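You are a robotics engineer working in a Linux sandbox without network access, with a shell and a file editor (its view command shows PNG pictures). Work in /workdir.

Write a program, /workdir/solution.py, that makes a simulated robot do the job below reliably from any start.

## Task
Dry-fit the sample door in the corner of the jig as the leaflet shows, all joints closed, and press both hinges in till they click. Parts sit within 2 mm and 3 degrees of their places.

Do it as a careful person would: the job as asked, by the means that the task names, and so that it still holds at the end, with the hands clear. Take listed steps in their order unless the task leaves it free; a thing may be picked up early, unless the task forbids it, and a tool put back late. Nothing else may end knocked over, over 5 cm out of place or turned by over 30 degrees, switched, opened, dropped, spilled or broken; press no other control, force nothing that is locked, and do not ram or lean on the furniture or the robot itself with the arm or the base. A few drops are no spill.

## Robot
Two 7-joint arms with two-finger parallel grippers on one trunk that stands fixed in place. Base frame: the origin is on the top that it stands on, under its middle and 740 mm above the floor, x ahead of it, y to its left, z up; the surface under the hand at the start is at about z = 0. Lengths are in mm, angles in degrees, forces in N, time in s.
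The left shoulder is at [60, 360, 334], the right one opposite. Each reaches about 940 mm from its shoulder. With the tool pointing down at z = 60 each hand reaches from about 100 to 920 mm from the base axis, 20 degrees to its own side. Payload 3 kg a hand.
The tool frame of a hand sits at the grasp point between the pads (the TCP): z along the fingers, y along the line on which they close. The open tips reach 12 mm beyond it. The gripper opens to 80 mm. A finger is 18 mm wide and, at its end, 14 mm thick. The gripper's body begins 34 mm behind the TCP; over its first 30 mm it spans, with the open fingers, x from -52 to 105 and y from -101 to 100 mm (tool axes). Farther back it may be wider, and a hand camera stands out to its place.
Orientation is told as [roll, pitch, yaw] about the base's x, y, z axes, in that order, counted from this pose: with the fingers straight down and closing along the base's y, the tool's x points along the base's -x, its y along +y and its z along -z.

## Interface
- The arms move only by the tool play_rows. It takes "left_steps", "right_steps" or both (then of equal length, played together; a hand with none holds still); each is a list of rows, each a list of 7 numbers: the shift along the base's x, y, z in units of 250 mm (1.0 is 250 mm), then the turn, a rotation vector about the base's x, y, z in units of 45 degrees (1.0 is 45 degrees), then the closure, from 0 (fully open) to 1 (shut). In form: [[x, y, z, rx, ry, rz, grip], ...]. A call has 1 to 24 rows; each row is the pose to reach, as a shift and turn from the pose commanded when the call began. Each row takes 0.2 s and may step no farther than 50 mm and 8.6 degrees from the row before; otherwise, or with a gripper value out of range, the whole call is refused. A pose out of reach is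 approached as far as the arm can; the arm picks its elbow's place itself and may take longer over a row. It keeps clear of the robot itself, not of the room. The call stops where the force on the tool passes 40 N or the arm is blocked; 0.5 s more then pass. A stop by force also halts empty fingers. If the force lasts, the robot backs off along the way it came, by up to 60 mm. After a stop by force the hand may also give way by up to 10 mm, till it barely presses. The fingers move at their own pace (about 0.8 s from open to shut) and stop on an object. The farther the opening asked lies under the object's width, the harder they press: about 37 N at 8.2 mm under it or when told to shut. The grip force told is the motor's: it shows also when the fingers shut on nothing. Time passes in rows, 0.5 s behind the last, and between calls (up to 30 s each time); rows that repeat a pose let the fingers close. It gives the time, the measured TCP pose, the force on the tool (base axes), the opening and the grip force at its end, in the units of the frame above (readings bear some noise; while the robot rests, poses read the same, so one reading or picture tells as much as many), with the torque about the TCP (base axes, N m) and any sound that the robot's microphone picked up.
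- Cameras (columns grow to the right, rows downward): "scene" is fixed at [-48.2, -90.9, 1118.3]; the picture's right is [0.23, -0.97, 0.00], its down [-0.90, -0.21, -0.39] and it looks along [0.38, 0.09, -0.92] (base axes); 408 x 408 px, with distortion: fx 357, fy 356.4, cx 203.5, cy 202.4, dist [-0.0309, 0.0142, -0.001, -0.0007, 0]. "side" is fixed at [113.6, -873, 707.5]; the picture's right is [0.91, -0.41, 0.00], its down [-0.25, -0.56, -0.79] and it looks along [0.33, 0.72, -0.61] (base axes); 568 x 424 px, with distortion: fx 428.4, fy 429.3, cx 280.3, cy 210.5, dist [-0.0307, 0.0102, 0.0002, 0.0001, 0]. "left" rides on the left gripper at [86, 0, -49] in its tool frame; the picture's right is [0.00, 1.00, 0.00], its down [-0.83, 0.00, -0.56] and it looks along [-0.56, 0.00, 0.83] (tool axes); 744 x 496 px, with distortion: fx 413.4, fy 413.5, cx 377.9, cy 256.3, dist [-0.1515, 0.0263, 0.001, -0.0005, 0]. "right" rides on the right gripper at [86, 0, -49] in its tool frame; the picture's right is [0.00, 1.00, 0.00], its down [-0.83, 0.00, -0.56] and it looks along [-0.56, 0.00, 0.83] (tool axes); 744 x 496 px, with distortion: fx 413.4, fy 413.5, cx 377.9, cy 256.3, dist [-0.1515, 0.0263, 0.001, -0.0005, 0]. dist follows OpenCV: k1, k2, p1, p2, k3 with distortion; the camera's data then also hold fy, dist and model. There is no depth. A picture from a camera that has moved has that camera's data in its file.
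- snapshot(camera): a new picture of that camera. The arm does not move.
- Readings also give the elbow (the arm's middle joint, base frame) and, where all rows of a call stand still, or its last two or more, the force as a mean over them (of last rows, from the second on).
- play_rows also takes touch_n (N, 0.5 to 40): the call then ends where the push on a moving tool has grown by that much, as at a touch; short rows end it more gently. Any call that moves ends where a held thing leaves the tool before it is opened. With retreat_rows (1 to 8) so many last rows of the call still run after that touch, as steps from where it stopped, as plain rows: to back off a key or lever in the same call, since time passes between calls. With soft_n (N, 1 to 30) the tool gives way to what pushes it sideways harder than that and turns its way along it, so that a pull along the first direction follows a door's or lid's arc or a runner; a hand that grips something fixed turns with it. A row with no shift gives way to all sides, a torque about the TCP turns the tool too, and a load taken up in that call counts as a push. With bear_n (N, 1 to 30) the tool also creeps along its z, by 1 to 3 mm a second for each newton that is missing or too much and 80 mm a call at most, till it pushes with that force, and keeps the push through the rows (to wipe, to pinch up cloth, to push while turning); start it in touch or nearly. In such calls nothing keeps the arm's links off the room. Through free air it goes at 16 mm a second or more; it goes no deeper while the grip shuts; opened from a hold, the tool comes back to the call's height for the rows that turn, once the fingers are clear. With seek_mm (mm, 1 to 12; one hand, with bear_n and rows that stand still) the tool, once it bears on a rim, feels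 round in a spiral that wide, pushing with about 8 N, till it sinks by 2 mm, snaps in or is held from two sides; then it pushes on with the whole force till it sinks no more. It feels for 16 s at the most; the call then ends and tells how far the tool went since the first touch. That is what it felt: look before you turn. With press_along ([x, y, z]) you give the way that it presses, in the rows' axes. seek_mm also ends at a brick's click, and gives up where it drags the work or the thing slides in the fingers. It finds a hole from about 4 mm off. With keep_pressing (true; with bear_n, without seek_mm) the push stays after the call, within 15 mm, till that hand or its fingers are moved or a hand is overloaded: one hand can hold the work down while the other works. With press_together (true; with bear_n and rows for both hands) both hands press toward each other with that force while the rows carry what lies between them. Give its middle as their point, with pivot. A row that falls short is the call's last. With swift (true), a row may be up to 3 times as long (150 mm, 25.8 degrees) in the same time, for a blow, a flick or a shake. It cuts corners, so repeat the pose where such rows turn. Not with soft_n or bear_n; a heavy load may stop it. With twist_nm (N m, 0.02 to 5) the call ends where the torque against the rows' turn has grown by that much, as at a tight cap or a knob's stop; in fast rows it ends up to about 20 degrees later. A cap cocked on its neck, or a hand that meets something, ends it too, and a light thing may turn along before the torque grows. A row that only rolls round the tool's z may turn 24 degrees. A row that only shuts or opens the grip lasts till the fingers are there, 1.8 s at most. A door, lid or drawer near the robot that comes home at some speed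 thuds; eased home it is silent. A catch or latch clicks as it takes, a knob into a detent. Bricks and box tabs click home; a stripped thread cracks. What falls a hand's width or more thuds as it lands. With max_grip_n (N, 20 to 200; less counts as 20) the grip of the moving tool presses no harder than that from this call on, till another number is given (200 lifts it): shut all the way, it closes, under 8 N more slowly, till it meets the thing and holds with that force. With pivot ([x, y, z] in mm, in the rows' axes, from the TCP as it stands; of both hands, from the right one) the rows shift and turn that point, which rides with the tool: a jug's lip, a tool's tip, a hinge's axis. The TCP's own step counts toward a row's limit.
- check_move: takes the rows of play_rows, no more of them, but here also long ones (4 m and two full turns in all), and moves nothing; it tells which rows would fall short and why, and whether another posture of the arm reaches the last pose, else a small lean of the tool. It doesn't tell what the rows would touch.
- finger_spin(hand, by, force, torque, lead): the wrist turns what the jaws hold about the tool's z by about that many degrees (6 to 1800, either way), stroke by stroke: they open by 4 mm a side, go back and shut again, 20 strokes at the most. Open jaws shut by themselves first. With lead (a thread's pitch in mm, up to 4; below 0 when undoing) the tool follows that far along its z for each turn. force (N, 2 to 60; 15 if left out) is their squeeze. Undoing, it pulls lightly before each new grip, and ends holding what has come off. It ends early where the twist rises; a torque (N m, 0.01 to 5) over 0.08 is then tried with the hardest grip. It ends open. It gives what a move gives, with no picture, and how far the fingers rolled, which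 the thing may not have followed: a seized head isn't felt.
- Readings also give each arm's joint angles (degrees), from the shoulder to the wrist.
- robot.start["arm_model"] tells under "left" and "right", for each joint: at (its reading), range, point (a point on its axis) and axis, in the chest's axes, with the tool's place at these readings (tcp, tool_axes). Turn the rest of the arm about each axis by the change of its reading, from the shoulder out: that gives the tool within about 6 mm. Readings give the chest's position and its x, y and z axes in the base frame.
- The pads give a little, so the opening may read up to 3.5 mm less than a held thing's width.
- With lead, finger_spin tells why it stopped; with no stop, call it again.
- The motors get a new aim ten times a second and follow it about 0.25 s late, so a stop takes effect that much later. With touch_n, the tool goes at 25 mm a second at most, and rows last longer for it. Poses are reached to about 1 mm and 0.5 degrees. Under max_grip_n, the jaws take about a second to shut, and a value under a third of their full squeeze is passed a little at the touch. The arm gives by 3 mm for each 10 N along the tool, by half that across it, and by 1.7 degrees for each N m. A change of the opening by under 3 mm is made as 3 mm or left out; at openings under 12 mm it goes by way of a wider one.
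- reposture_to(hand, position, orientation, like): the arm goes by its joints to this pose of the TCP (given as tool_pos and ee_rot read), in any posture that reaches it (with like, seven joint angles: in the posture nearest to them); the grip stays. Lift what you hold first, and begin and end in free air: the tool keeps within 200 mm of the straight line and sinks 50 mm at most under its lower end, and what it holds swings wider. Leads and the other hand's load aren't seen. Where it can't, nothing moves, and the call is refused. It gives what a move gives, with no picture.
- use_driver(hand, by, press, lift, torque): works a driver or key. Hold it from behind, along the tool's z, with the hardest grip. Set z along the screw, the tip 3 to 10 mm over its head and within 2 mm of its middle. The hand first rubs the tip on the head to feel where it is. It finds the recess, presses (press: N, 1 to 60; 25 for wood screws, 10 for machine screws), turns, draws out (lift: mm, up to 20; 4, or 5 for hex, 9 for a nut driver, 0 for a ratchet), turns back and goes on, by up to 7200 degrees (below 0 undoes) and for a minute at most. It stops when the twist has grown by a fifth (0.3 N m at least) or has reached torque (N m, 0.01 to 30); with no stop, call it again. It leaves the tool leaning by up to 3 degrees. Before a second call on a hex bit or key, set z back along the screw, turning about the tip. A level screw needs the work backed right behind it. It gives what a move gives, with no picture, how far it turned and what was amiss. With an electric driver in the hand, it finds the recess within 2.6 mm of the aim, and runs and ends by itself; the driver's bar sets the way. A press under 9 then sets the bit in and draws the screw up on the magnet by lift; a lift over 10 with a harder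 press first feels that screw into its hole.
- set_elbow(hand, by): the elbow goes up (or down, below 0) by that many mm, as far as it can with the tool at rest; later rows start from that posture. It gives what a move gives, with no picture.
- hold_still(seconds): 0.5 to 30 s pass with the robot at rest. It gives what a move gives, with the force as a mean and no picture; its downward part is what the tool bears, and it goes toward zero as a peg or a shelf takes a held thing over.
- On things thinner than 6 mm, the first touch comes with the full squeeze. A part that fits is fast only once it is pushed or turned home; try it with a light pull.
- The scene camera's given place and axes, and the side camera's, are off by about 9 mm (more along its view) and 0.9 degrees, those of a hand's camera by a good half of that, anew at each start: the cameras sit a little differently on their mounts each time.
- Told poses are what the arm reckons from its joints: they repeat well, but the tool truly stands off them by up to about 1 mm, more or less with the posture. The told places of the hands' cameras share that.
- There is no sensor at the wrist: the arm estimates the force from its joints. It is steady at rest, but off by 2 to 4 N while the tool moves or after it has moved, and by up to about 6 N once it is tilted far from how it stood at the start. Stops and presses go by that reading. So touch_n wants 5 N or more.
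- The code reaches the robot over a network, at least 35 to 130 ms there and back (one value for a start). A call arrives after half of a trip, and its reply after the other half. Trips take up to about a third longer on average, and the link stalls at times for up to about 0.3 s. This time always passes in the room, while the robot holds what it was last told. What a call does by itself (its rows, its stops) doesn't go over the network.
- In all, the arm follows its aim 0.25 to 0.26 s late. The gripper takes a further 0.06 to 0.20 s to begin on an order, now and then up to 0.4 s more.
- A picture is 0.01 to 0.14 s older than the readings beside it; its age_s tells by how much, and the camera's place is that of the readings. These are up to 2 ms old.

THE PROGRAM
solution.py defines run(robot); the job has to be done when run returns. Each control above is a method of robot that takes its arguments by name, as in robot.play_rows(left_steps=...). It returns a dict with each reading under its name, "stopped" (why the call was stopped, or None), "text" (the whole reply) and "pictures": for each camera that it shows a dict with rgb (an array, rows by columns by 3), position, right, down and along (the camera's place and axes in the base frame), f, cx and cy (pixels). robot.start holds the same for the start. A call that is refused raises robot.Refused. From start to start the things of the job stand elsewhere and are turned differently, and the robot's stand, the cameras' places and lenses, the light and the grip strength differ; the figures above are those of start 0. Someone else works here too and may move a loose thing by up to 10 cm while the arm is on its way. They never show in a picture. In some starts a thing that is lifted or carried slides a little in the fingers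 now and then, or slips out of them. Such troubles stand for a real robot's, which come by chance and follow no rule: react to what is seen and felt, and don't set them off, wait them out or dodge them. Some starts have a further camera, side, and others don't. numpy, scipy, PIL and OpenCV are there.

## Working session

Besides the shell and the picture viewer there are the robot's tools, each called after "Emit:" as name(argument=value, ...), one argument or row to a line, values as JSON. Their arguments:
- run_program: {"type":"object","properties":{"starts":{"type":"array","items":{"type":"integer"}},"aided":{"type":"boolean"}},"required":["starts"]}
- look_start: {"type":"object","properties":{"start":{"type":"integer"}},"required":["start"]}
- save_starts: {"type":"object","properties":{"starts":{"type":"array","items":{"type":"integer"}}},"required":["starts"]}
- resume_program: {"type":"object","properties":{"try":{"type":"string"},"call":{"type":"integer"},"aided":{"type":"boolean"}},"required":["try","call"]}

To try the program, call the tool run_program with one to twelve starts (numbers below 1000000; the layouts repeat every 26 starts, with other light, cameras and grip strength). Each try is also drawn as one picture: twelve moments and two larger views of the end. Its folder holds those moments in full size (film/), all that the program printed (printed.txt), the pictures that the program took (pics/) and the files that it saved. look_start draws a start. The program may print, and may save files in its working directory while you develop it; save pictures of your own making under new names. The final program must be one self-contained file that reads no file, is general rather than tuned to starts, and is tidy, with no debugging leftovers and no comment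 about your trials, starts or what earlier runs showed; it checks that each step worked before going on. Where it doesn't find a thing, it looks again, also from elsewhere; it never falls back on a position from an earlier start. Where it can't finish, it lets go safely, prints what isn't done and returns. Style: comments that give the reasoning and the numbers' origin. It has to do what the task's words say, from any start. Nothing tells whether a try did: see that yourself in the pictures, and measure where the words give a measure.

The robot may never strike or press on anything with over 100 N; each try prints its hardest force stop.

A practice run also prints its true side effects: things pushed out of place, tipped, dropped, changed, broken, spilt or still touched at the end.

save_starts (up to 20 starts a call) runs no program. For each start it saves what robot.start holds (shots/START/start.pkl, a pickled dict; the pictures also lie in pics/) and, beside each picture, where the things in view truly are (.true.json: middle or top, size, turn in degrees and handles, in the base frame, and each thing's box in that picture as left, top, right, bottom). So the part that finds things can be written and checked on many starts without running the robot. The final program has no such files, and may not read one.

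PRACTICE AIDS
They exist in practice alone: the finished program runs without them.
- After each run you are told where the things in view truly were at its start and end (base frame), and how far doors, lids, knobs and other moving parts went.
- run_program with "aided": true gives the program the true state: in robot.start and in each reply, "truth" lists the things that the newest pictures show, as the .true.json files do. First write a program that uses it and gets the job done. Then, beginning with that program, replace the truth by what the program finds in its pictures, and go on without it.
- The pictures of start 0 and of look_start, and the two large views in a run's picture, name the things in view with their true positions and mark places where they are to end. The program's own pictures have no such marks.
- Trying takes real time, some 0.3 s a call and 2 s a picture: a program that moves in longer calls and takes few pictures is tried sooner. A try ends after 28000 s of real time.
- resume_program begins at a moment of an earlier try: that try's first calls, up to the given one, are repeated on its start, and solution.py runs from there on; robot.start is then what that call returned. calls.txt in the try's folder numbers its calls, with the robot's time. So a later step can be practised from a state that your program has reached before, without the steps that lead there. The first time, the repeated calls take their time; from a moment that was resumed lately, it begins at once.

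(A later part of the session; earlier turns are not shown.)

```bash
cd /workdir; wc -l dev/p*.py; cat dev/p0_head.py dev/p1_motion.py
```

```text
    17 dev/p0_head.py
   463 dev/p1_motion.py
   341 dev/p2_vision.py
    85 dev/p3_things.py
   389 dev/p4_shop.py
   663 dev/p5_job.py
  1958 total
import itertools
import math

import cv2
import numpy as np
from scipy.ndimage import map_coordinates
from scipy.optimize import least_squares
from scipy.spatial.transform import Rotation


class Trouble(Exception):
    """A step did not go as planned; whoever catches it looks again or gives up."""


class OutOfReach(Trouble):
    """No arm has a posture for what was asked; nothing has moved."""


# ---------------------------------------------------------------------------------------------
# Rotations
# ---------------------------------------------------------------------------------------------

def turn(axis, degrees):
    """Rotation matrix (or a stack of them) about x, y or z (0, 1, 2)."""
    cos, sin = np.cos(np.radians(degrees)), np.sin(np.radians(degrees))
    i, j = (axis + 1) % 3, (axis + 2) % 3
    out = np.zeros(np.shape(degrees) + (3, 3))
    out[..., axis, axis] = 1
    out[..., i, i] = out[..., j, j] = cos
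    out[..., j, i], out[..., i, j] = sin, -sin
    return out


def apply(rot, vec):
    return np.einsum("...ij,...j->...i", rot, vec)


def vec(*values):
    return np.array(values, float)


def wrap(degrees, period=360.0):
    return (degrees + period / 2) % period - period / 2


UP = vec(0, 0, 1)
TOOL_DOWN = np.diag([-1.0, 1.0, -1.0])      # the tool's axes at roll = pitch = yaw = 0


def tool_axes(yaw, pitch=0.0, roll=0.0):
    """The fingers close across the heading `yaw` and the camera looks along it. A positive
    pitch leans the wrist forward along the heading."""
    return turn(2, yaw) @ turn(1, pitch) @ turn(0, roll) @ TOOL_DOWN


def tool_angles(axes):
    """Roll, pitch and yaw of a tool's axes."""
    return Rotation.from_matrix(axes @ TOOL_DOWN).as_euler("xyz", degrees=True)


class Pose:
    """A rigid placement: origin `p` and axes `R` (columns) in a parent frame."""

    def __init__(self, p, R):
        self.p, self.R = np.array(p, float), np.array(R, float)

    @staticmethod
    def flat(x, y, z, yaw):
        return Pose((x, y, z), turn(2, yaw))

    def __call__(self, points):
        return np.asarray(points, float) @ self.R.T + self.p

    def __mul__(self, other):
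        return Pose(self(other.p), self.R @ other.R)

    def inverse(self):
        return Pose(-self.R.T @ self.p, self.R.T)

    def shifted(self, by):
        return Pose(self.p + by, self.R)

    @property
    def yaw(self):
        return math.degrees(math.atan2(self.R[1, 0], self.R[0, 0]))


def above(pose, height):
    return pose.shifted(UP * height)


# ---------------------------------------------------------------------------------------------
# Arms
# ---------------------------------------------------------------------------------------------

# Link vectors with all joints at zero (arm straight up), worked out from robot.start["arm_model"]:
# shoulder to elbow, elbow to wrist, wrist to TCP. The joints turn about z, y, z, y, z, y, z.
UPPER_ARM, FOREARM, HAND = vec(82.5, 0, 316), vec(-82.5, 0, 384), vec(-88, 0, 207)
TIP = 12.0                                  # the finger tips lie this far beyond the TCP
FINGER_WIDTH, FINGER_THICK = 18.0, 14.0
FULL_GAP = 80.0
FINGER_TIPS = vec(*[(0, y, TIP) for y in range(-54, 55, 27)])      # at any opening

# Balls that cover an arm: (link, x, y, z, radius). Links 0 to 3 count from the shoulder, 4 from
# the elbow, 5 from the wrist, 7 from the TCP. The hand's come from the robot's description.
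BALLS = np.array([
    (0, 0, 0, -270, 80), (0, -70, 0, -270, 80), (0, 0, 0, -180, 60), (0, 0, 0, -110, 60),
    (1, 0, 62, 0, 72), (1, 0, -62, 0, 72), (1, 0, 0, 0, 60), (2, 0, 0, 90, 60),
    (2, 0, 0, 160, 58), (2, 0, 0, 230, 58), (3, 82, 55, 316, 58), (3, 82, -55, 316, 58),
    (4, -82, 0, 100, 58), (4, -82, 0, 170, 56), (5, 0, 70, -130, 35), (5, 0, -70, -130, 35),
    (5, 0, 70, -70, 40), (5, 0, -70, -70, 40), (5, 0, 60, 0, 52), (5, 0, -60, 0, 52),
    (7, 0, 0, -235, 48), (7, 0, 0, -185, 48), (7, 0, 0, -130, 50), (7, 0, 70, -66, 33),
    (7, 0, -70, -66, 33), (7, 0, 25, -66, 33), (7, 0, -25, -66, 33), (7, 86, 0, -52, 24),
    (7, 55, 0, -85, 18), (7, -32, 0, -60, 24), (7, -48, -48, -135, 30), (7, 0, 95, -115, 12),
    (7, 0, 46, -14, 12), (7, 0, -46, -14, 12)], float)
BALL_LINK, BALL_AT, BALL_RADIUS = BALLS[:, 0].astype(int), BALLS[:, 1:4], BALLS[:, 4]
FINGER_BALLS = 2                            # the last two: they are meant to come near things
OWN_MARGIN = 34.0                           # the robot refuses a posture with less between the balls
# The camera post stands on the base's origin, with a thicker foot.
POST = np.array([(10, 0, 60, 75)] + [(0, 0, z, 40) for z in range(150, 900, 60)], float)

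# The outer parts lie only some 30 mm from the table's edges; this is 100 mm in (jig's frame).
WELL_INSIDE = vec(-140, -240), vec(400, 700)


def with_tips(load):
    return FINGER_TIPS if load is None else np.vstack([load, FINGER_TIPS])


class Room:
    """What the arms have to keep off. The robot avoids only itself."""

    def __init__(self):
        self.solids = {}                    # name: convex body as (outward normals, offsets)

    def set_box(self, name, pose, low, high, cuts=()):
        """A box in the frame `pose`, less the half spaces `cuts` (normal, point on the plane)."""
        faces = [(-axis, low) for axis in np.eye(3)] + [(axis, high) for axis in np.eye(3)]
        faces += list(cuts)
        normals = np.array([pose.R @ n / np.linalg.norm(n) for n, _ in faces])
        self.solids[name] = normals, (normals * pose([at for _, at in faces])).sum(1)

    def distance(self, points, passing):
        """The solid named "target" is what the hand goes for or holds: it counts only for an empty
        hand in `passing`."""
        out = np.full(points.shape[:-1], 500.0)
        for name, (normals, offsets) in self.solids.items():
            if passing or name != "target":
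                out = np.minimum(out, (points @ normals.T - offsets).max(-1))
        return out


class Arm:
    """One arm. Long moves go through planned joint postures, since many parts lie so near a
    shoulder that only a folded wrist reaches them; short ones are straight rows. Poses count in
    `frame`, which is the base's until the arm has seen the jig and the jig's from then on."""

    def __init__(self, robot, name, room):
        self.robot, self.name, self.room = robot, name, room
        self.side = 1 if name == "left" else -1
        self.shoulder = vec(60, 360 * self.side, 334)
        self.signs = vec(-self.side, 1, -self.side, 1, -self.side, 1, -self.side)
        self.low, self.high = np.array(robot.start["arm_model"][name]["range"], float).T
        self.other = None
        self.shunned = np.zeros((0, 7))     # postures that the robot has refused to go to
        self.frame = Pose.flat(0, 0, 0, 0)
        self.mount = np.zeros(6)            # the hand camera's error of seat, see View
        self.clicked = False
        self.read(robot.start)
        self.aim = self.pose
        self.parked = self.joints           # where this arm waits while the other one moves
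        self.closure = float(np.clip(1 - self.gap / FULL_GAP, 0, 1))

    def read(self, reply):
        roll, pitch, yaw = reply[self.name + "_ee_rot"]
        self.pose = self.frame.inverse() * Pose(reply[self.name + "_tool_pos"], tool_axes(yaw, pitch, roll))
        self.joints = np.array(reply[self.name + "_joint angles"], float)
        self.force = np.array(reply[self.name + "_ft_force"], float) @ self.frame.R
        self.gap = reply[self.name + "_finger_gap"]
        self.clicked |= any(sound in str(reply.get("heard")) for sound in ("snap", "click"))
        self.reply = reply

    def shift_frame(self, to):
        self.frame, self.aim = self.frame * to, to.inverse() * self.aim
        self.read(self.reply)

    # -- kinematics ---------------------------------------------------------------------------

    def frames(self, joints):
        """Axes and origins of the links 0 to 7 for a stack of postures."""
        angles = joints * self.signs
        axes = [np.broadcast_to(np.eye(3), joints.shape[:-1] + (3, 3))]
        for j in range(7):
            axes.append(axes[-1] @ turn(1 if j % 2 else 2, angles[..., j]))
        shoulder = self.shoulder + 0 * joints[..., :3]
        elbow = shoulder + axes[3] @ UPPER_ARM
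        wrist = elbow + axes[4] @ FOREARM
        origins = [shoulder] * 4 + [elbow, wrist, wrist, wrist + axes[6] @ HAND]
        return np.stack(axes, -3), np.stack(origins, -2)

    def tool_at(self, joints):
        axes, origins = self.frames(joints)
        return Pose(origins[7], axes[7])

    def balls(self, joints):
        axes, origins = self.frames(joints)
        return origins[..., BALL_LINK, :] + apply(axes[..., BALL_LINK, :, :], BALL_AT)

    def obstacles(self):
        """Balls (x, y, z, radius) round the post and the other arm, from which the robot wants more room."""
        return np.vstack([POST, np.c_[self.other.balls(self.other.parked), BALL_RADIUS + 25]])

    def agility(self, joints):
        """The tool's speed (m or rad) in its slowest direction, for a radian of the joints. The robot
        finds no way to a posture with less than about 0.1."""
        axes, origins = self.frames(joints)
        spins = np.stack([axes[:, j + 1, :, 1 if j % 2 else 2] for j in range(7)], 1)
        shifts = np.cross(spins, origins[:, 7:] - origins[:, 1:]) / 1000
        return np.linalg.svd(np.dstack([shifts, spins]), compute_uv=False)[:, -1]

    def postures(self, pose):
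        """All postures that give a pose, NaN where there is none. The last joint is stepped
        through its range; it fixes the wrist point, and the rest follows in closed form, with
        two choices at the wrist and two at the shoulder. A row keeps its meaning between poses."""
        pose = self.frame * pose
        q7 = np.arange(self.low[6] + 4, self.high[6] - 3, 4.0) * self.signs[6]
        axes6 = pose.R @ turn(2, -q7)
        reach = pose.p - axes6 @ HAND - self.shoulder
        upper, fore = np.linalg.norm(UPPER_ARM), np.linalg.norm(FOREARM)
        kink = math.asin(UPPER_ARM[0] / upper) - math.asin(FOREARM[0] / fore)
        found = []
        with np.errstate(invalid="ignore", divide="ignore"):
            q4 = np.degrees(kink + np.arccos(((reach ** 2).sum(1) - upper ** 2 - fore ** 2)
                                             / (2 * upper * fore)))
            in4 = turn(1, -q4) @ UPPER_ARM + FOREARM
            in6 = apply(axes6.transpose(0, 2, 1), reach)
            spread = np.arccos(in4[:, 2] / np.hypot(in6[:, 0], in6[:, 2]))
            for wrist in (1, -1):
                q6 = wrap(np.degrees(np.arctan2(-in6[:, 0], in6[:, 2]) + wrist * spread) - 90) + 90
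                in5 = apply(turn(1, q6), in6)
                q5 = np.degrees(np.arctan2(-in5[:, 1] / in4[:, 0], in5[:, 0] / in4[:, 0]))
                m = axes6 @ turn(1, -q6) @ turn(2, -q5) @ turn(1, -q4)
                for s in (1, -1):
                    first = np.c_[np.arctan2(s * m[:, 1, 2], s * m[:, 0, 2]),
                                  s * np.arccos(m[:, 2, 2]),
                                  np.arctan2(s * m[:, 2, 1], -s * m[:, 2, 0])]
                    found.append(np.c_[np.degrees(first), q4, q5, q6, q7] * self.signs)
        return np.vstack(found)

    def clearances(self, joints, passing=False):
        """Distance to spare from the robot's own parts, and from the table and the room's solids."""
        balls = self.balls(joints)
        near, far, moving = BALL_LINK <= 2, BALL_LINK >= 5, BALL_LINK >= 2
        own = np.linalg.norm(balls[:, near, None] - balls[:, None, far], axis=-1)
        own = (own - BALL_RADIUS[near, None] - BALL_RADIUS[far]).min((1, 2))
        fixed = self.obstacles()
        rest = np.linalg.norm(balls[:, moving, None] - fixed[:, :3], axis=-1)
        rest = (rest - BALL_RADIUS[moving, None] - fixed[:, 3]).min((1, 2))
        room = self.room.distance(balls[:, moving], passing) - BALL_RADIUS[moving]
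        table = (balls[:, moving, 2] - BALL_RADIUS[moving])[:, :-FINGER_BALLS]
        return np.minimum(own, rest + 10) - OWN_MARGIN, np.minimum(room.min(1), table.min(1))

    def strain(self, joints):
        """How awkward postures are: near a joint's end, a collision or a dead point; inf if impossible."""
        margin = np.minimum(joints - self.low, self.high - joints).min(1)
        out = np.full(len(joints), np.inf)
        ok = margin > 2.5
        if ok.any():
            own, room = self.clearances(joints[ok])
            cost = (np.maximum(0, 1 - margin[ok] / 16) ** 2 * 12 + np.maximum(0, 5 - margin[ok]) * 3
                    + np.maximum(0, 1 - own / 25) ** 2 * 12
                    + np.maximum(0, 1 - room / 25) ** 2 * 10
                    + np.maximum(0, 1 - self.agility(joints[ok]) / 0.15) ** 2 * 15
                    + (np.abs(joints[ok, None] - self.shunned).max(2) < 15).sum(1) * 8)
            out[ok] = np.where((own > -5) & (room > 3), cost, np.inf)
        return out

    def choices(self, poses):
        """Postures for the first of some nearby poses from which rows reach the others too,
        as (costs, postures), best first."""
        stack = np.stack([self.postures(pose) for pose in poses])
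        swing = np.abs(stack - stack[0]).max((0, 2))
        inside = ((stack > self.low) & (stack < self.high)).all((0, 2)) & (swing < 70)
        if not inside.any():
            return np.zeros(0), np.zeros((0, 7))
        stack, swing = stack[:, inside], swing[inside]
        first = stack[0]
        cost = np.max([self.strain(joints) for joints in stack], 0)
        # An upright elbow and an unfolded wrist leave rows the most freedom.
        cost += (first[:, 2] / 70) ** 2 + (first[:, 4] / 110) ** 2 + (swing / 50) ** 2
        cost += np.abs(first - self.joints).max(1) / 200
        order = np.argsort(cost)[:np.isfinite(cost).sum()]
        return cost[order], first[order]

    def cost(self, poses):
        costs, _ = self.choices(poses)
        return costs[0] if len(costs) else np.inf

    # -- long moves ---------------------------------------------------------------------------

    def leg_costs(self, starts, ends, floor, load, steps=14):
        """Costs of straight joint moves. Finger tips and `load` (points in tool axes, or None) stay
        above `floor`. A load is best kept low and well inside the table's edges, in case it slips."""
        share = np.linspace(0, 1, steps)[None, :, None]
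        joints = (starts[:, None] * (1 - share) + ends[:, None] * share).reshape(-1, 7)
        own, room = self.clearances(joints, load is None)
        axes, origins = self.frames(joints)
        points = origins[:, 7, None] + with_tips(load) @ axes[:, 7].transpose(0, 2, 1)
        height, risk = points[..., 2].min(1), np.zeros(len(joints))
        room = np.minimum(room, self.room.distance(points, load is None).min(1))
        if load is not None:
            fixed = np.vstack([self.obstacles(), np.c_[self.balls(self.joints), BALL_RADIUS][BALL_LINK == 0]])
            apart = np.linalg.norm(points[:, :, None] - fixed[:, :3], axis=-1) - fixed[:, 3]
            room = np.minimum(room, apart.min((1, 2)))
            place = self.frame.inverse()(origins[:, 7])[:, :2]
            risk = height / 60 + np.abs(place - np.clip(place, *WELL_INSIDE)).sum(1) / 20
        own, room, height, risk = (v.reshape(len(starts), steps) for v in (own, room, height, risk))
        risk += np.maximum(0, 1 - own / 20) ** 2 * 8 + np.maximum(0, 1 - room / 30) ** 2 * 12
        # The balls are generous, so a move may begin inside one; it must not get any deeper.
        free = ((own.min(1) >= np.minimum(0, own[:, [0, -1]].min(1)) - 2)
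                & (room.min(1) >= np.minimum(2, room[:, 0])) & (height.min(1) >= floor))
        return np.where(free, np.abs(ends - starts).max(1) / 100 + risk.mean(1), np.inf)

    def route(self, goal, floor, load, tries):
        """Postures to pass on the way to `goal`: none, or up to two drawn at random."""
        start = self.joints
        direct = self.leg_costs(start[None], goal[None], floor, load, 40)[0]
        rng = np.random.default_rng(tries)
        if tries == 0 and np.isfinite(direct) and load is None:
            return [goal]
        best, way = (direct if tries == 0 else np.inf), [goal]
        for scatter in (8, 20, 40):
            share = rng.uniform(0, 1, (160, 1))
            vias = start + share * (goal - start) + rng.normal(0, scatter, (160, 7))
            vias = np.clip(vias, self.low + 5, self.high - 5)
            out = self.leg_costs(np.tile(start, (160, 1)), vias, floor, load) + self.strain(vias)
            back = self.leg_costs(vias, np.tile(goal, (160, 1)), floor, load) + self.strain(vias)
            options = [((out[i] + back[i]) * 0.7, [vias[i]]) for i in range(160)]
            if not np.isfinite(out + back).any():
                pairs = list(itertools.product(np.argsort(out)[:12], np.argsort(back)[:12]))
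                middle = self.leg_costs(*(vias[list(k)] for k in zip(*pairs)), floor, load)
                options = [(out[i] + m + back[j], [vias[i], vias[j]])
                           for (i, j), m in zip(pairs, middle)]
            for cost, stops in sorted(options, key=lambda option: option[0])[:5]:
                chain = np.array([start, *stops, goal])
                if cost < best and np.isfinite(self.leg_costs(chain[:-1], chain[1:], floor, load, 40)).all():
                    best, way = cost, stops + [goal]
            if np.isfinite(best):
                return way
        return None

    def easiest_chain(self, layers):
        """One posture from each of a series of `choices`, with small steps between them, as
        (cost, postures). The ends count in full, those passed on the way by a fifth."""
        if not all(len(costs) for costs, _ in layers):
            return np.inf, None
        total, trail = layers[0][0], []
        for (_, before), (costs, postures) in zip(layers, layers[1:]):
            through = total[:, None] + (np.abs(before[:, None] - postures).max(2) / 40) ** 3
            trail.append(through.argmin(0))
            total = through.min(0) + costs * (1 if len(trail) == len(layers) - 1 else 0.2)
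        picks = [total.argmin()]
        for back in trail[::-1]:
            picks.append(back[picks[-1]])
        return total.min(), np.array([postures[k] for (_, postures), k in zip(layers, picks[::-1])])

    def glide(self, start, end, first, last, floor, load):
        """Postures that take a load from one pose to another just above `floor`, and what that costs
        beyond the best of `first` and `last`, the choices at the two ends. The way is straight, or
        bows toward the table's middle, upward or round the leaflet. The hand turns either way round,
        mostly in mid-course."""
        best = np.inf, None
        if not (len(first[0]) and len(last[0])):
            return best
        angles, change = tool_angles(start.R), wrap(tool_angles(end.R) - tool_angles(start.R))
        spins = [change] + [change - UP * 360 * np.sign(change[2])] * int(abs(change[2]) > 90)
        ways = np.sign([sum(WELL_INSIDE)[0] - start.p[0] - end.p[0], start.p[1] - end.p[1], 1])
        bows = vec((0, 0, 0), (130, 0, 0), (65, 0, 110), (260, 0, 0), (150, 460, 0)) * ways
        for bow, spin in itertools.product(bows, spins):
            count = math.ceil(max(np.linalg.norm([end.p - start.p, bow]) / 75, np.abs(spin).max() / 20))
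            layers = [first]
            for share in np.arange(1, count) / count:
                pose = Pose(start.p + (end.p - start.p) * share + 2 * bow * share * (1 - share),
                            tool_axes(*(angles + spin * share ** 2 * (3 - 2 * share))[::-1]))
                layers.append(self.choices([above(pose, max(0, floor + 14 - pose(load)[:, 2].min()))]))
                if not len(layers[-1][0]):
                    break
            cost, chain = self.easiest_chain(layers + [last])
            cost -= first[0][0] + last[0][0]
            if cost < best[0]:
                # Between two postures the load sags a little.
                cost += self.leg_costs(chain[:-1], chain[1:], floor - 4, load).mean()
                best = min(best, (cost, chain), key=lambda pair: pair[0])
            if best[0] < 5:
                break
        return best

    def follow(self, way, floor, load):
        """Go through some postures; False if the robot refuses. The path is sent in short pieces,
        so that the robot has no room to choose a way of its own. One that it refuses is left out
        if the way to the next is free."""
        stops, refused = [self.joints], False
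        for stop in way:
            stops += list(np.linspace(stops[-1], stop, 2 + int(np.abs(stop - stops[-1]).max() / 50))[1:])
        for stop in stops[1:]:
            if refused and np.isinf(self.leg_costs(self.joints[None], stop[None], floor, load, 40)[0]):
                break
            try:
                self.reposture(stop)
                refused = False
            except self.robot.Refused:
                self.shunned, refused = np.vstack([self.shunned, stop]), True
        return not refused

    def travel(self, poses, floor=45.0, load=None, like=None):
        """Go to the first of `poses`, in a posture that suits the others too, or else in `like`."""
        for tries in range(5):
            goals = self.choices(poses)[1] if like is None or tries > 1 else [like]
            if not len(goals):
                break
            lowest = min(floor, *(pose(with_tips(load))[:, 2].min() - 3 for pose in (self.pose, poses[0])))
            way = self.route(goals[0], lowest, load, tries)
            if way and self.follow(way, lowest, load):
                return
            if not way and tries:
                self.shunned = np.vstack([self.shunned, goals[0]])
        raise Trouble(f"the {self.name} arm finds no way to {poses[0].p.round()}")

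    def reposture(self, joints):
        pose = self.tool_at(joints)
        reply = self.robot.reposture_to(hand=self.name, position=pose.p.tolist(),
                                        orientation=tool_angles(pose.R).tolist(), like=joints.tolist())
        self.read(reply)
        self.aim = self.pose if reply["stopped"] else self.frame.inverse() * pose
        if reply["stopped"]:
            raise Trouble(f"the {self.name} arm was stopped: {reply['stopped']}")

    # -- short moves --------------------------------------------------------------------------

    def play(self, rows, **options):
        rows = [(np.reshape(row, (2, 3)) @ self.frame.R.T).ravel().tolist() + [self.closure] for row in rows]
        try:
            self.read(self.robot.play_rows(**{self.name + "_steps": rows}, **options))
        except self.robot.Refused as refusal:
            return f"refused: {refusal}"
        return self.reply["stopped"]

    def move(self, goal, step=20.0, settle=0, **options):
        """A straight move, `step` mm a row, then `settle` rows at rest. Returns why it was
        stopped, or None."""
        while True:
            shift = goal.p - self.aim.p
            twist = Rotation.from_matrix(goal.R @ self.aim.R.T).as_rotvec(degrees=True)
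            total = max(1, math.ceil(max(np.linalg.norm(shift) / step, np.linalg.norm(twist) / 6)))
            count = min(total, 24 - settle)
            rows = [np.r_[shift / 250, twist / 45] * k / total for k in range(1, count + 1)]
            stopped = self.play(rows + [rows[-1]] * (settle if count == total else 0), **options)
            share = count / total
            if stopped:                     # the commanded pose is then as far on as the tool got
                share = (self.pose.p - self.aim.p) @ shift / max(shift @ shift, 1e-6)
            part = Rotation.from_rotvec(twist * np.clip(share, 0, 1), degrees=True).as_matrix()
            self.aim = Pose(self.aim.p + shift * share, part @ self.aim.R)
            if not stopped and "short" in self.reply["text"]:
                stopped = "out of reach"
            if stopped and "row's line" not in stopped:
                self.aim = self.pose
            if stopped or count == total:
                return stopped

    def go(self, goal, step=20.0, **options):
        """A straight move through what should be free air."""
        stopped = self.move(goal, step, **options)
        if stopped:
            raise Trouble(f"the {self.name} hand was stopped near {self.pose.p.round()}: {stopped}")

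    def set_gap(self, gap, **options):
        self.closure = float(np.clip(1 - gap / FULL_GAP, 0, 1))
        if self.play([np.zeros(6)] * 2, **options):
            self.aim = self.pose
```

```bash
cd /workdir; cat dev/p2_vision.py dev/p3_things.py
```

```text
# ---------------------------------------------------------------------------------------------
# Seeing: known shapes are matched to the edges in the pictures
# ---------------------------------------------------------------------------------------------

CAMERA_AT = vec(86, 0, -49)                 # the hand camera's nominal place in tool axes
CAMERA_AXES = turn(1, -34.2) @ turn(2, 90)  # and its right, down and line of sight
BLUE, RED, ANY = 0, 1, 2                    # what an edge shows in: paint, bare wood, metal


def corners(low, high):
    return np.array(list(itertools.product(*zip(low, high))), float)


class View:
    """One picture. `mount` is the camera's true seat relative to its told one (mm, degrees, in
    camera axes); all pictures of a camera share that array, so calibrating corrects them all."""

    def __init__(self, picture, arm=None):
        u, _, vt = np.linalg.svd(np.c_[picture["right"], picture["down"], picture["along"]])
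        self.told, self.mount, self.arm = Pose(picture["position"], u @ vt), np.zeros(6), arm
        if arm:
            self.told, self.mount = arm.frame.inverse() * self.told, arm.mount
        self.focal = vec(picture["f"], picture.get("fy", picture["f"]))
        self.centre = vec(picture["cx"], picture["cy"])
        self.dist = np.array(picture.get("dist", np.zeros(5)), float)
        self.rgb = cv2.GaussianBlur(np.asarray(picture["rgb"], np.float32), (0, 0), 0.7)
        self.clear = np.zeros(self.rgb.shape[:2], np.uint8)
        self.clear[6:-6, 6:-6] = 1
        for side in (-1, 1) if arm else ():
            # The fingers stand in a hand camera's picture; they flare out towards their roots.
            inner = arm.gap / 2 - 3
            box = np.vstack([corners((-12, inner, -8), (12, inner + 21, TIP + 3)),
                             corners((-12, inner, -28), (12, inner + 31, -20))]) * (1, side, 1)
            hull = cv2.convexHull(self.project(arm.pose(box)).round().astype(np.int32))
            cv2.fillConvexPoly(self.clear, hull, 0)

    @property
    def camera(self):
        seat = Rotation.from_rotvec(self.mount[3:], degrees=True).as_matrix()
        return self.told * Pose(self.mount[:3], seat)

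    def project(self, points):
        camera = self.camera
        local = (points - camera.p) @ camera.R
        x, y = np.moveaxis(local[..., :2] / np.maximum(local[..., 2:], 1), -1, 0)
        r2 = np.minimum(x * x + y * y, 3.0)  # the lens model holds only inside the picture
        k1, k2, p1, p2, k3 = self.dist
        gain = 1 + r2 * (k1 + r2 * (k2 + r2 * k3))
        return np.stack([x * gain + 2 * p1 * x * y + p2 * (r2 + 2 * x * x),
                         y * gain + 2 * p2 * x * y + p1 * (r2 + 2 * y * y)], -1) * self.focal + self.centre

    def sees(self, pixels):
        col = np.clip(pixels[..., 0], 0, self.clear.shape[1] - 1).astype(int)
        row = np.clip(pixels[..., 1], 0, self.clear.shape[0] - 1).astype(int)
        return self.clear[row, col] > 0

    def colours(self, pixels):
        flat = pixels.reshape(-1, 2)[:, ::-1].T
        values = [map_coordinates(self.rgb[..., c], flat, order=1, mode="nearest") for c in range(3)]
        return np.stack(values, -1).reshape(pixels.shape[:-1] + (3,))

    def warmth(self, points):
        """Log of red over blue at some points: near 0 on the grey paint, 0.5 and more on wood."""
        colours = self.colours(self.project(points)) + 4
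        return np.log(colours[..., 0] / colours[..., 2])

    def find_edges(self, points, along, outward, kind, reach):
        """For model points, the nearest marked edge within `reach` pixels across the model's own.
        Paint and wood must be brighter inside; bare metal mirrors anything, so any step counts.
        Returns the edges' pixels, their normals and whether one was found."""
        pixels = self.project(points)
        tangent = self.project(points + along * 0.5) - pixels
        tangent /= np.linalg.norm(tangent, axis=1, keepdims=True) + 1e-9
        normal = tangent[:, ::-1] * (1, -1)
        normal *= np.sign(((self.project(points + outward * 0.5) - pixels) * normal).sum(1) + 1e-9)[:, None]
        offsets = np.arange(-reach - 1.5, reach + 1.51, 0.5)
        line = pixels[:, None] + normal[:, None] * offsets[:, None]
        profile = sum(self.colours(line + tangent[:, None] * s) for s in (-1.5, 0, 1.5)) / 3
        step = profile[:, :-4] - profile[:, 4:]
        step = np.linalg.norm(step, axis=-1) / 1.7 if kind == ANY else step[..., 2 if kind == BLUE else 0]
        offsets = offsets[2:-2]
        peak = (step[:, 1:-1] >= step[:, :-2]) & (step[:, 1:-1] >= step[:, 2:])
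        # On metal the nearest fair step is the likeliest; on paint the top face's is the strongest.
        worth = np.maximum(step[:, 1:-1], 0) ** (0.5 if kind == ANY else 1)
        worth = worth * peak * np.exp(-0.5 * (offsets[1:-1] / reach) ** 2)
        row, best = np.arange(len(points)), worth.argmax(1) + 1
        before, at, after = step[row, best - 1], step[row, best], step[row, best + 1]
        fine = np.clip(0.5 * (before - after) / (before - 2 * at + after - 1e-6), -1, 1)
        found = (worth.max(1) > 0) & (at > 3 + 0.035 * profile[row, best + 2].mean(-1))
        return pixels + normal * (offsets[best] + 0.5 * fine)[:, None], normal, found


class Prism:
    """A convex outline (anticlockwise in x, y) drawn from one height to another."""

    def __init__(self, outline, bottom, top):
        self.outline, self.bottom, self.top = np.array(outline, float), bottom, top
        run = np.roll(self.outline, -1, 0) - self.outline
        self.sides = np.c_[run[:, 1], -run[:, 0], 0 * run[:, 0]] / np.linalg.norm(run, axis=1)[:, None]
        self.normals = np.vstack([self.sides, UP, -UP])
        self.offsets = np.r_[(self.sides[:, :2] * self.outline).sum(1), top, -bottom]

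    @staticmethod
    def box(x0, x1, y0, y1, bottom, top):
        return Prism([(x0, y0), (x1, y0), (x1, y1), (x0, y1)], bottom, top)

    @staticmethod
    def round(x, y, radius, bottom, top, sides=24):
        angle = np.arange(sides) * 2 * math.pi / sides
        return Prism(np.c_[x + radius * np.cos(angle), y + radius * np.sin(angle)], bottom, top)

    def distance(self, points):
        return (points @ self.normals.T - self.offsets).max(-1)

    def hides(self, points, eye, grow):
        """Whether the lines from `points` to `eye` pass through this body, grown by `grow`."""
        start = points @ self.normals.T - self.offsets - grow
        slope = (eye - points) @ self.normals.T
        cross = -start / np.where(np.abs(slope) < 1e-9, 1e-9, slope)
        enter = np.where(slope < 0, cross, 0).max(1)
        return np.maximum(enter, 0) < np.minimum(np.where(slope >= 0, cross, 1).min(1), 1)

    def edges(self, spacing, rims="tb", uprights=False, sides=None, inward=False):
        """Sample rows: point, direction, the two faces' normals."""
        rows = []
        for i in range(len(self.outline)) if sides is None else sides:
            a, b = self.outline[i], self.outline[(i + 1) % len(self.outline)]
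            side = -self.sides[i] if inward else self.sides[i]
            lines = [(np.r_[a, z], np.r_[b, z], face) for rim, z, face in
                     (("t", self.top, UP), ("b", self.bottom, -UP)) if rim in rims]
            if uprights:
                lines.append((np.r_[a, self.bottom], np.r_[a, self.top], self.sides[i - 1]))
            for start, end, face in lines:
                length = np.linalg.norm(end - start)
                count = max(1, round(length / spacing), 4 if length > 14 else 0)
                for share in (np.arange(count) + 1) / (count + 1):
                    rows.append(np.r_[start + share * (end - start), (end - start) / length, side, face])
        return np.array(rows)


class Shape:
    """A thing's bodies and the groups of edges by which it is recognised. The groups named in
    `dark` are darker inside than outside. Those in `outlines` show only against what lies behind
    the thing, those in `creases` only between two faces. On a side that faces the camera, the
    marked edge may be any of `drops` lower. Edges that lie over `firm` mm from the middle may be
    off in proportion, since a slightly wrong height changes the scale."""

    def __init__(self, kind, bodies, edges, outlines=(), creases=(), dark=(), drops=(0,), firm=np.inf):
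        self.kind, self.bodies, self.drops = kind, bodies, drops
        table = np.vstack(edges)
        self.points, self.along, self.face, self.other_face = (table[:, i:i + 3] for i in (0, 3, 6, 9))
        self.group = np.concatenate([np.full(len(e), i) for i, e in enumerate(edges)])
        self.to_dark = self.face * np.where(np.isin(self.group, dark), -1, 1)[:, None]
        self.outline, self.crease = np.isin(self.group, outlines), np.isin(self.group, creases)
        self.group[self.crease] = 0         # too few of them show to be judged by themselves
        self.give = np.maximum(1, (self.points * self.face).sum(1) / firm)

    def shown(self, eye):
        """Which samples can be seen from `eye` (in the thing's own frame)."""
        sight = (eye - self.points) / np.linalg.norm(eye - self.points, axis=1, keepdims=True)
        less, more = np.sort([(sight * self.face).sum(1), (sight * self.other_face).sum(1)], 0)
        shown = (more > 0) & ~(self.outline & (less > 0)) & ~(self.crease & (less < 0.12))
        for body in self.bodies:
            shown[shown] = ~body.hides(self.points[shown], eye, -0.15)
        return shown

    def samples(self, pose, view, covers=()):
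        """Numbers of the samples that a view shows; `covers` are (pose, body) of things in the way.
        An edge that touches one of them counts as hidden too, as a closed joint shows no step."""
        eye = view.camera.p
        shown = self.shown(pose.inverse()(eye)) & view.sees(view.project(pose(self.points)))
        for place, body in covers:
            back = place.inverse()
            shown[shown] = ~body.hides(back(pose(self.points[shown])), back(eye), 1.5)
        return np.flatnonzero(shown)

    def match(self, pose, view, k, reach):
        """Pair the samples `k` with edges in a view. Returns for those that found one: their
        numbers, points, weights, and the edges' pixels and normals."""
        facing = ((pose.inverse()(view.camera.p) - self.points[k]) * self.face[k]).sum(1) > 0
        facing &= len(self.drops) > 1
        lines = np.vstack([self.points[k] - np.outer(facing, UP) * drop for drop in self.drops])
        every = np.tile(k, len(self.drops))
        pixels, normals, found = view.find_edges(pose(lines), self.along[every] @ pose.R.T,
                                                 self.to_dark[every] @ pose.R.T, self.kind, reach)
        gaps = np.where(found, np.abs(((view.project(pose(lines)) - pixels) * normals).sum(1)), np.inf)
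        best = gaps.reshape(-1, len(k)).argmin(0) * len(k) + np.arange(len(k))
        # Such a side may match by the wrong line, so the others get the greater say.
        weights, best = np.where(facing, 0.4, 1.0)[found[best]], best[found[best]]
        return every[best], lines[best], weights, pixels[best], normals[best]


ON_TABLE = (20, 20, 0, 0, 0, 10)            # how far a fit may shift (mm) and turn (degrees)


class Fit:
    """The pose at which a shape's edges best meet those in some views.

    `share` is the part of the shown edge samples that lie on an edge, `shares` the same for each
    group that shows, `worst` the least of these. `slack` is how many mm the thing could be off along
    its worst-seen direction for a pixel's error, so it is large if, say, neither end of a board was
    seen. With `mount`, the camera's seat is fitted too."""

    def __init__(self, shape, pose, views, free=ON_TABLE, covers=(), reaches=(9, 5, 3, 2, 2),
                 axes=np.eye(3), mount=None):
        free = np.r_[free, (15, 15, 25, 2, 2, 2) if mount is not None else ()]
        loose = np.flatnonzero(free)

        def placed(values):
            change = np.zeros(len(free))
            change[loose] = values
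            if mount is not None:
                mount[:] = change[6:]
            spin = Rotation.from_rotvec(axes @ change[3:6], degrees=True).as_matrix()
            return Pose(pose.p + axes @ change[:3], spin @ pose.R)

        def misses(values):
            at = placed(values)
            gaps = [((view.project(at(points)) - pixels) * normals).sum(1) * weights / shape.give[k]
                    for view, (k, points, weights, pixels, normals) in matches]
            return np.concatenate(gaps + [values / free[loose]])

        values = np.r_[np.zeros(6), mount if mount is not None else ()][loose]
        for reach in reaches:
            at = placed(values)
            samples = [(view, shape.samples(at, view, covers)) for view in views]
            matches = [(view, shape.match(at, view, k, reach)) for view, k in samples if len(k)]
            result = least_squares(misses, values, loss="cauchy", f_scale=reach / 4, max_nfev=15)
            values = result.x
        self.pose = placed(values)
        # A sample lies on an edge if it is within a pixel of it, or at close range within 0.4 mm.
        near = [match[2] * max(1, 0.4 * view.focal[0] / np.linalg.norm(view.camera.p - pose.p))
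                for view, match in matches]
        good = np.abs(result.fun[:-len(loose)]) < np.concatenate(near + [[]])
        self.shown, self.hits = np.zeros((2, len(shape.points)))
        for _, k in samples:
            self.shown[k] += 1
        if matches:
            np.add.at(self.hits, np.concatenate([match[0] for _, match in matches]), good)
        self.share = self.hits.sum() / max(self.shown.sum(), 20)
        shown, hits = np.bincount(shape.group, self.shown), np.bincount(shape.group, self.hits)
        self.shares = hits[shown > 5] / shown[shown > 5]
        self.worst = min(self.shares, default=0.0)
        self.worth = self.share + self.worst / 4
        shifts = result.jac[:-len(loose)][good][:, loose < 3]
        self.slack = math.sqrt(4 / max(np.linalg.eigvalsh(shifts.T @ shifts)[0], 1e-3))


def around(pose, by):
    return [pose.shifted(shift) for shift in ((0, 0, 0), (by, 0, 0), (-by, 0, 0), (0, by, 0), (0, -by, 0))]


def best_fit(shape, guesses, *args, **options):
    """Edges lie close together, so a fit may settle on the wrong ones; this is the best of those
    from several first guesses. A nearly perfect one ends the search."""
    best = None
    for guess in guesses:
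        fit = Fit(shape, guess, *args, **options)
        best = fit if best is None or fit.worth > best.worth else best
        if best.worth > 1.05:
            break
    return best


class Plan:
    """Edges seen from above: pictures are laid onto level planes and their gradients averaged, so
    that an edge adds up on the plane of its own height. Shapes are then slid over these planes."""

    def __init__(self, views, low, high, cell):
        self.views, self.cell = views, cell
        self.grid = np.stack(np.meshgrid(*(np.arange(a, b, cell) for a, b in zip(low, high)),
                                         indexing="ij"), -1)
        self.layers, self.channels = {}, {}

    def layer(self, kind, height):
        if (kind, height) not in self.layers:
            points = np.dstack([self.grid, np.full(self.grid.shape[:2], height)])
            parts = []
            for view in self.views:
                pixels = view.project(points).astype(np.float32)
                sight = view.camera.p - points
                weight = view.sees(pixels) * (sight[..., 2] / (sight ** 2).sum(-1) * 400) ** 4
                logs = np.log(cv2.remap(view.rgb, pixels, None, cv2.INTER_LINEAR) + 12)
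                # Grey paint stands out from wood by being bluer as well as brighter.
                level = logs @ np.float32([(-0.55, 0, 1), (0.6, 0, 0), (0.3, 0.3, 0.3)][kind])
                level = cv2.GaussianBlur(level, (0, 0), 0.9)
                slope = np.dstack(np.gradient(level))
                slope /= np.linalg.norm(slope, axis=-1, keepdims=True) + 0.025
                parts.append((slope, weight.astype(np.float32)))
            total = sum(weight for _, weight in parts) + 1e-3
            self.layers[kind, height] = [slope * (weight / total)[..., None] for slope, weight in parts]
        return self.layers[kind, height]

    def channel(self, kind, height, sector, pad):
        """How strongly there is an edge that faces one of 24 directions."""
        key = kind, height, sector % (12 if kind == ANY else 24), pad
        if key not in self.channels:
            normal = np.float32([math.cos(sector * math.pi / 12), math.sin(sector * math.pi / 12)])
            slopes = self.layer(kind, height)
            if kind == ANY:
                across = np.float32([-normal[1], normal[0]])
                value = sum(np.abs(s @ normal) - 0.8 * np.abs(s @ across) for s in slopes)
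            else:
                value = -sum(slopes) @ normal
            self.channels[key] = np.pad(value, pad)
        return self.channels[key]

    def search(self, shape, rest, yaws, count):
        """The `count` best places, as (score, pose), for a shape that lies as `rest` does. Every
        group of edges has to show: else a rail would match anywhere along a stile."""
        k, normals = np.arange(len(shape.points)), shape.to_dark @ rest.R.T
        if shape.kind == ANY:
            k = k[shape.shown(rest.inverse()(vec(3, 2, 900))) & (np.abs(shape.along @ rest.R[2]) < 0.8)]
            normals = np.cross(shape.along[k] @ rest.R.T, UP)
        points = rest(shape.points[k])
        facing = np.degrees(np.arctan2(normals[:, 1], normals[:, 0]))
        heights = np.round(points[:, 2] / 6.2) * 6.2
        pad = int(np.linalg.norm(points[:, :2], axis=1).max() / self.cell) + 2
        groups = [np.flatnonzero(shape.group[k] == g) for g in np.unique(shape.group[k])]
        groups = [members[::math.ceil(len(members) / 24)] for members in groups]
        rows, cols = self.grid.shape[:2]
        best, best_yaw = np.full((rows, cols), -1, np.float32), np.zeros((rows, cols))
        for yaw in yaws:
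            steps = np.round((points @ turn(2, yaw).T)[:, :2] / self.cell).astype(int) + pad
            sums = np.zeros((len(groups), rows, cols), np.float32)
            for total, members in zip(sums, groups):
                for i in members:
                    channel = self.channel(shape.kind, heights[i], round((facing[i] + yaw) / 15), pad)
                    total += channel[steps[i, 0]:steps[i, 0] + rows, steps[i, 1]:steps[i, 1] + cols]
                total /= len(members)
            score = 0.65 * sums.mean(0) + 0.35 * sums.min(0)
            better = score > best
            best[better], best_yaw[better] = score[better], yaw
        found = []
        for _ in range(count):
            at = np.unravel_index(best.argmax(), best.shape)
            found.append((float(best[at]), Pose.flat(*self.grid[at], 0, best_yaw[at]) * rest))
            best[np.linalg.norm(self.grid - self.grid[at], axis=-1) < 25] = -1
        return found


# ---------------------------------------------------------------------------------------------
# The things. All sizes were measured in calibrated hand-camera pictures.
# ---------------------------------------------------------------------------------------------

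# The jig's frame has its origin on the table under the inner corner; x runs along the side
# fence (toward the robot), y along the back fence (to the right).
JIG_TOP, BATTEN_TOP, FENCE_TOP = 12.0, 18.6, 22.0
JIG_BODIES = [Prism.box(66, 192, 87, 103, JIG_TOP, BATTEN_TOP),
              Prism.box(66, 192, 202, 218, JIG_TOP, BATTEN_TOP),
              Prism.box(-22, 0, -22, 335, 0, FENCE_TOP), Prism.box(0, 284, -22, 0, 0, FENCE_TOP),
              Prism.box(0, 284, 0, 335, 0, JIG_TOP)]
# Only edges that stand against what lies behind them are used; the board is darker than the table.
JIG = Shape(RED, JIG_BODIES, [
    JIG_BODIES[0].edges(8, "t"), JIG_BODIES[1].edges(8, "t"),
    JIG_BODIES[2].edges(10, "t", sides=(1,)), JIG_BODIES[3].edges(10, "t", sides=(2,)),
    JIG_BODIES[4].edges(12, "t", sides=(1, 2))], outlines=range(5), dark=(4,))

# The leaflet is an A3 card that leans back behind the jig: x along its foot, y up its face.
LEAFLET_BODY = Prism.box(-210, 210, 0, 297, -1, 0)
LEAFLET = Shape(BLUE, [], [LEAFLET_BODY.edges(10, "t", sides=(side,)) for side in (0, 1, 3)])
LEAFLET_SLOPE = 63.0


class Kind:
    """A kind of part: its shape, its bounding box and the ways it may rest on a level face."""

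    def __init__(self, name, shape, low, high, rests, laid_out_on=0.0):
        self.name, self.shape, self.rests, self.laid_out_on = name, shape, rests, laid_out_on
        self.low, self.high = vec(*low), vec(*high)
        self.length, self.width, self.thick = self.high - self.low
        self.middle, self.corners = (self.low + self.high) / 2, corners(low, high)
        self.outline = np.vstack([self.middle + (self.corners - self.middle) * (share, 1, 1) for share in (1, 0.5)])
        self.body = Prism.box(low[0], high[0], low[1], high[1], low[2], high[2])


def board(name, length, width, drops, laid_out_on=0.0):
    """A board's frame lies in the middle of its top face, x along it, its groove toward -y. Seen
    from the side, its paint ends at one of the depths `drops`; the last is its thickness."""
    thick = drops[-1]
    body = Prism.box(-length / 2, length / 2, -width / 2, width / 2, -thick, 0)
    shape = Shape(BLUE, [body], [body.edges(4, "t", sides=(side,)) for side in range(4)], drops=drops, firm=60)
    return Kind(name, shape, (-length / 2, -width / 2, -thick), (length / 2, width / 2, 0),
                [Pose.flat(0, 0, thick, 0)], laid_out_on)


FRAME_DROPS = 0, 6.3, 9, 19                 # the top, the groove or tenon, the fence, the bottom
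BORED_STILE, PLAIN_STILE = (board(name, 305, 57, FRAME_DROPS) for name in ("bored stile", "plain stile"))
RAIL = board("rail", 143, 57, FRAME_DROPS)  # without its tenons, which add 9 mm at each end
SLAT = board("slat", 209, 39.5, (0, 6), laid_out_on=12)
DOOR_TOP, PANEL_TOP = JIG_TOP + RAIL.thick, BATTEN_TOP + SLAT.thick

# A hinge's frame: origin under the flange on the cup's axis, z up its arm, dowels toward -y.
CUP_DEPTH, ARM_WIDTH, ARM_MIDDLE, ARM_TOP = 11.5, 17.4, 11.7, 71.7
HINGE_BODIES = [
    Prism([(-7.8, 4.6), (7.8, 4.6), (8.7, 5.5), (8.7, 18), (7.8, 18.9), (-7.8, 18.9), (-8.7, 18),
           (-8.7, 5.5)], 14.7, ARM_TOP),
    Prism([(-31.8, -14.2), (31.8, -14.2), (31.8, 3.3), (16.3, 18), (-16.3, 18), (-31.8, 3.3)], 1.5, 2.7),
    Prism.round(0, 0, 17.4, -9.8, 1.7), Prism.round(-24, -6, 4, -9.3, 1.7, 12),
    Prism.round(24, -6, 4, -9.3, 1.7, 12), Prism.box(-6.9, 6.9, 3.1, 13.2, 2.7, 14.7),
    Prism.round(0, 0, 14, -CUP_DEPTH, -9.8, 8)]     # arm, flange, cup, dowels, link, the cup's taper


def marking(patch, face):
    """The rim of a flat patch that lies on the x, y plane of the frame `face`."""
    rows = patch.edges(2.5, "t")
    return np.c_[face(rows[:, :3]), rows[:, 3:6] @ face.R.T, rows[:, 9:] @ face.R.T, 0 * rows[:, :3]]


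# Besides its outline, a hinge shows a dark pocket in its flange and two dark spots on its arm.
HINGE_SHAPE = Shape(ANY, HINGE_BODIES, [
    np.vstack([HINGE_BODIES[0].edges(4, "tb", sides=(0, 2, 4, 6)), HINGE_BODIES[0].edges(4, "", True)]),
    np.vstack([HINGE_BODIES[1].edges(4), HINGE_BODIES[5].edges(3, "", True)]),
    np.vstack([body.edges(3.5, "b", True) for body in HINGE_BODIES[2:5]]),
    np.vstack([marking(Prism.box(-10.65, 10.65, -12.2, 13.8, 0, 0), Pose.flat(0, 0, 2.7, 0))]
              + [marking(Prism.round(0, z, 3.8, 0, 0, 10), Pose((0, 4.6, 0), turn(0, 90))) for z in (32.6, 55.3)]),
    Prism.box(-8.3, 8.3, 5, 18.5, 14.7, ARM_TOP).edges(4, "tb", True)], outlines=range(4), creases=(4,))
# It rests on the cup's rim and the arm's tip, stands on the cup, or lies on the arm's back.
HINGE = Kind("hinge", HINGE_SHAPE, (-32, -17.4, -CUP_DEPTH), (32, 19, ARM_TOP),
             [Pose((0, 0, z), turn(0, tilt)) for z, tilt in ((17.5, 107.5), (CUP_DEPTH, 0), (18.9, -90))])

# The bores of one hinge, in the frame of the hinge that sits in them.
BORES = Shape(BLUE, [], [Prism.round(x, y, radius, -12, 0, sides).edges(9, "t", inward=True) for x, y, radius, sides
                         in ((0, 0, 17.75, 48), (-24, -6, 4.35, 12), (24, -6, 4.35, 12))])
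SEATS = [Pose((x, 6, 0), np.eye(3)) for x in (-90, 90)]     # on the bored stile
```

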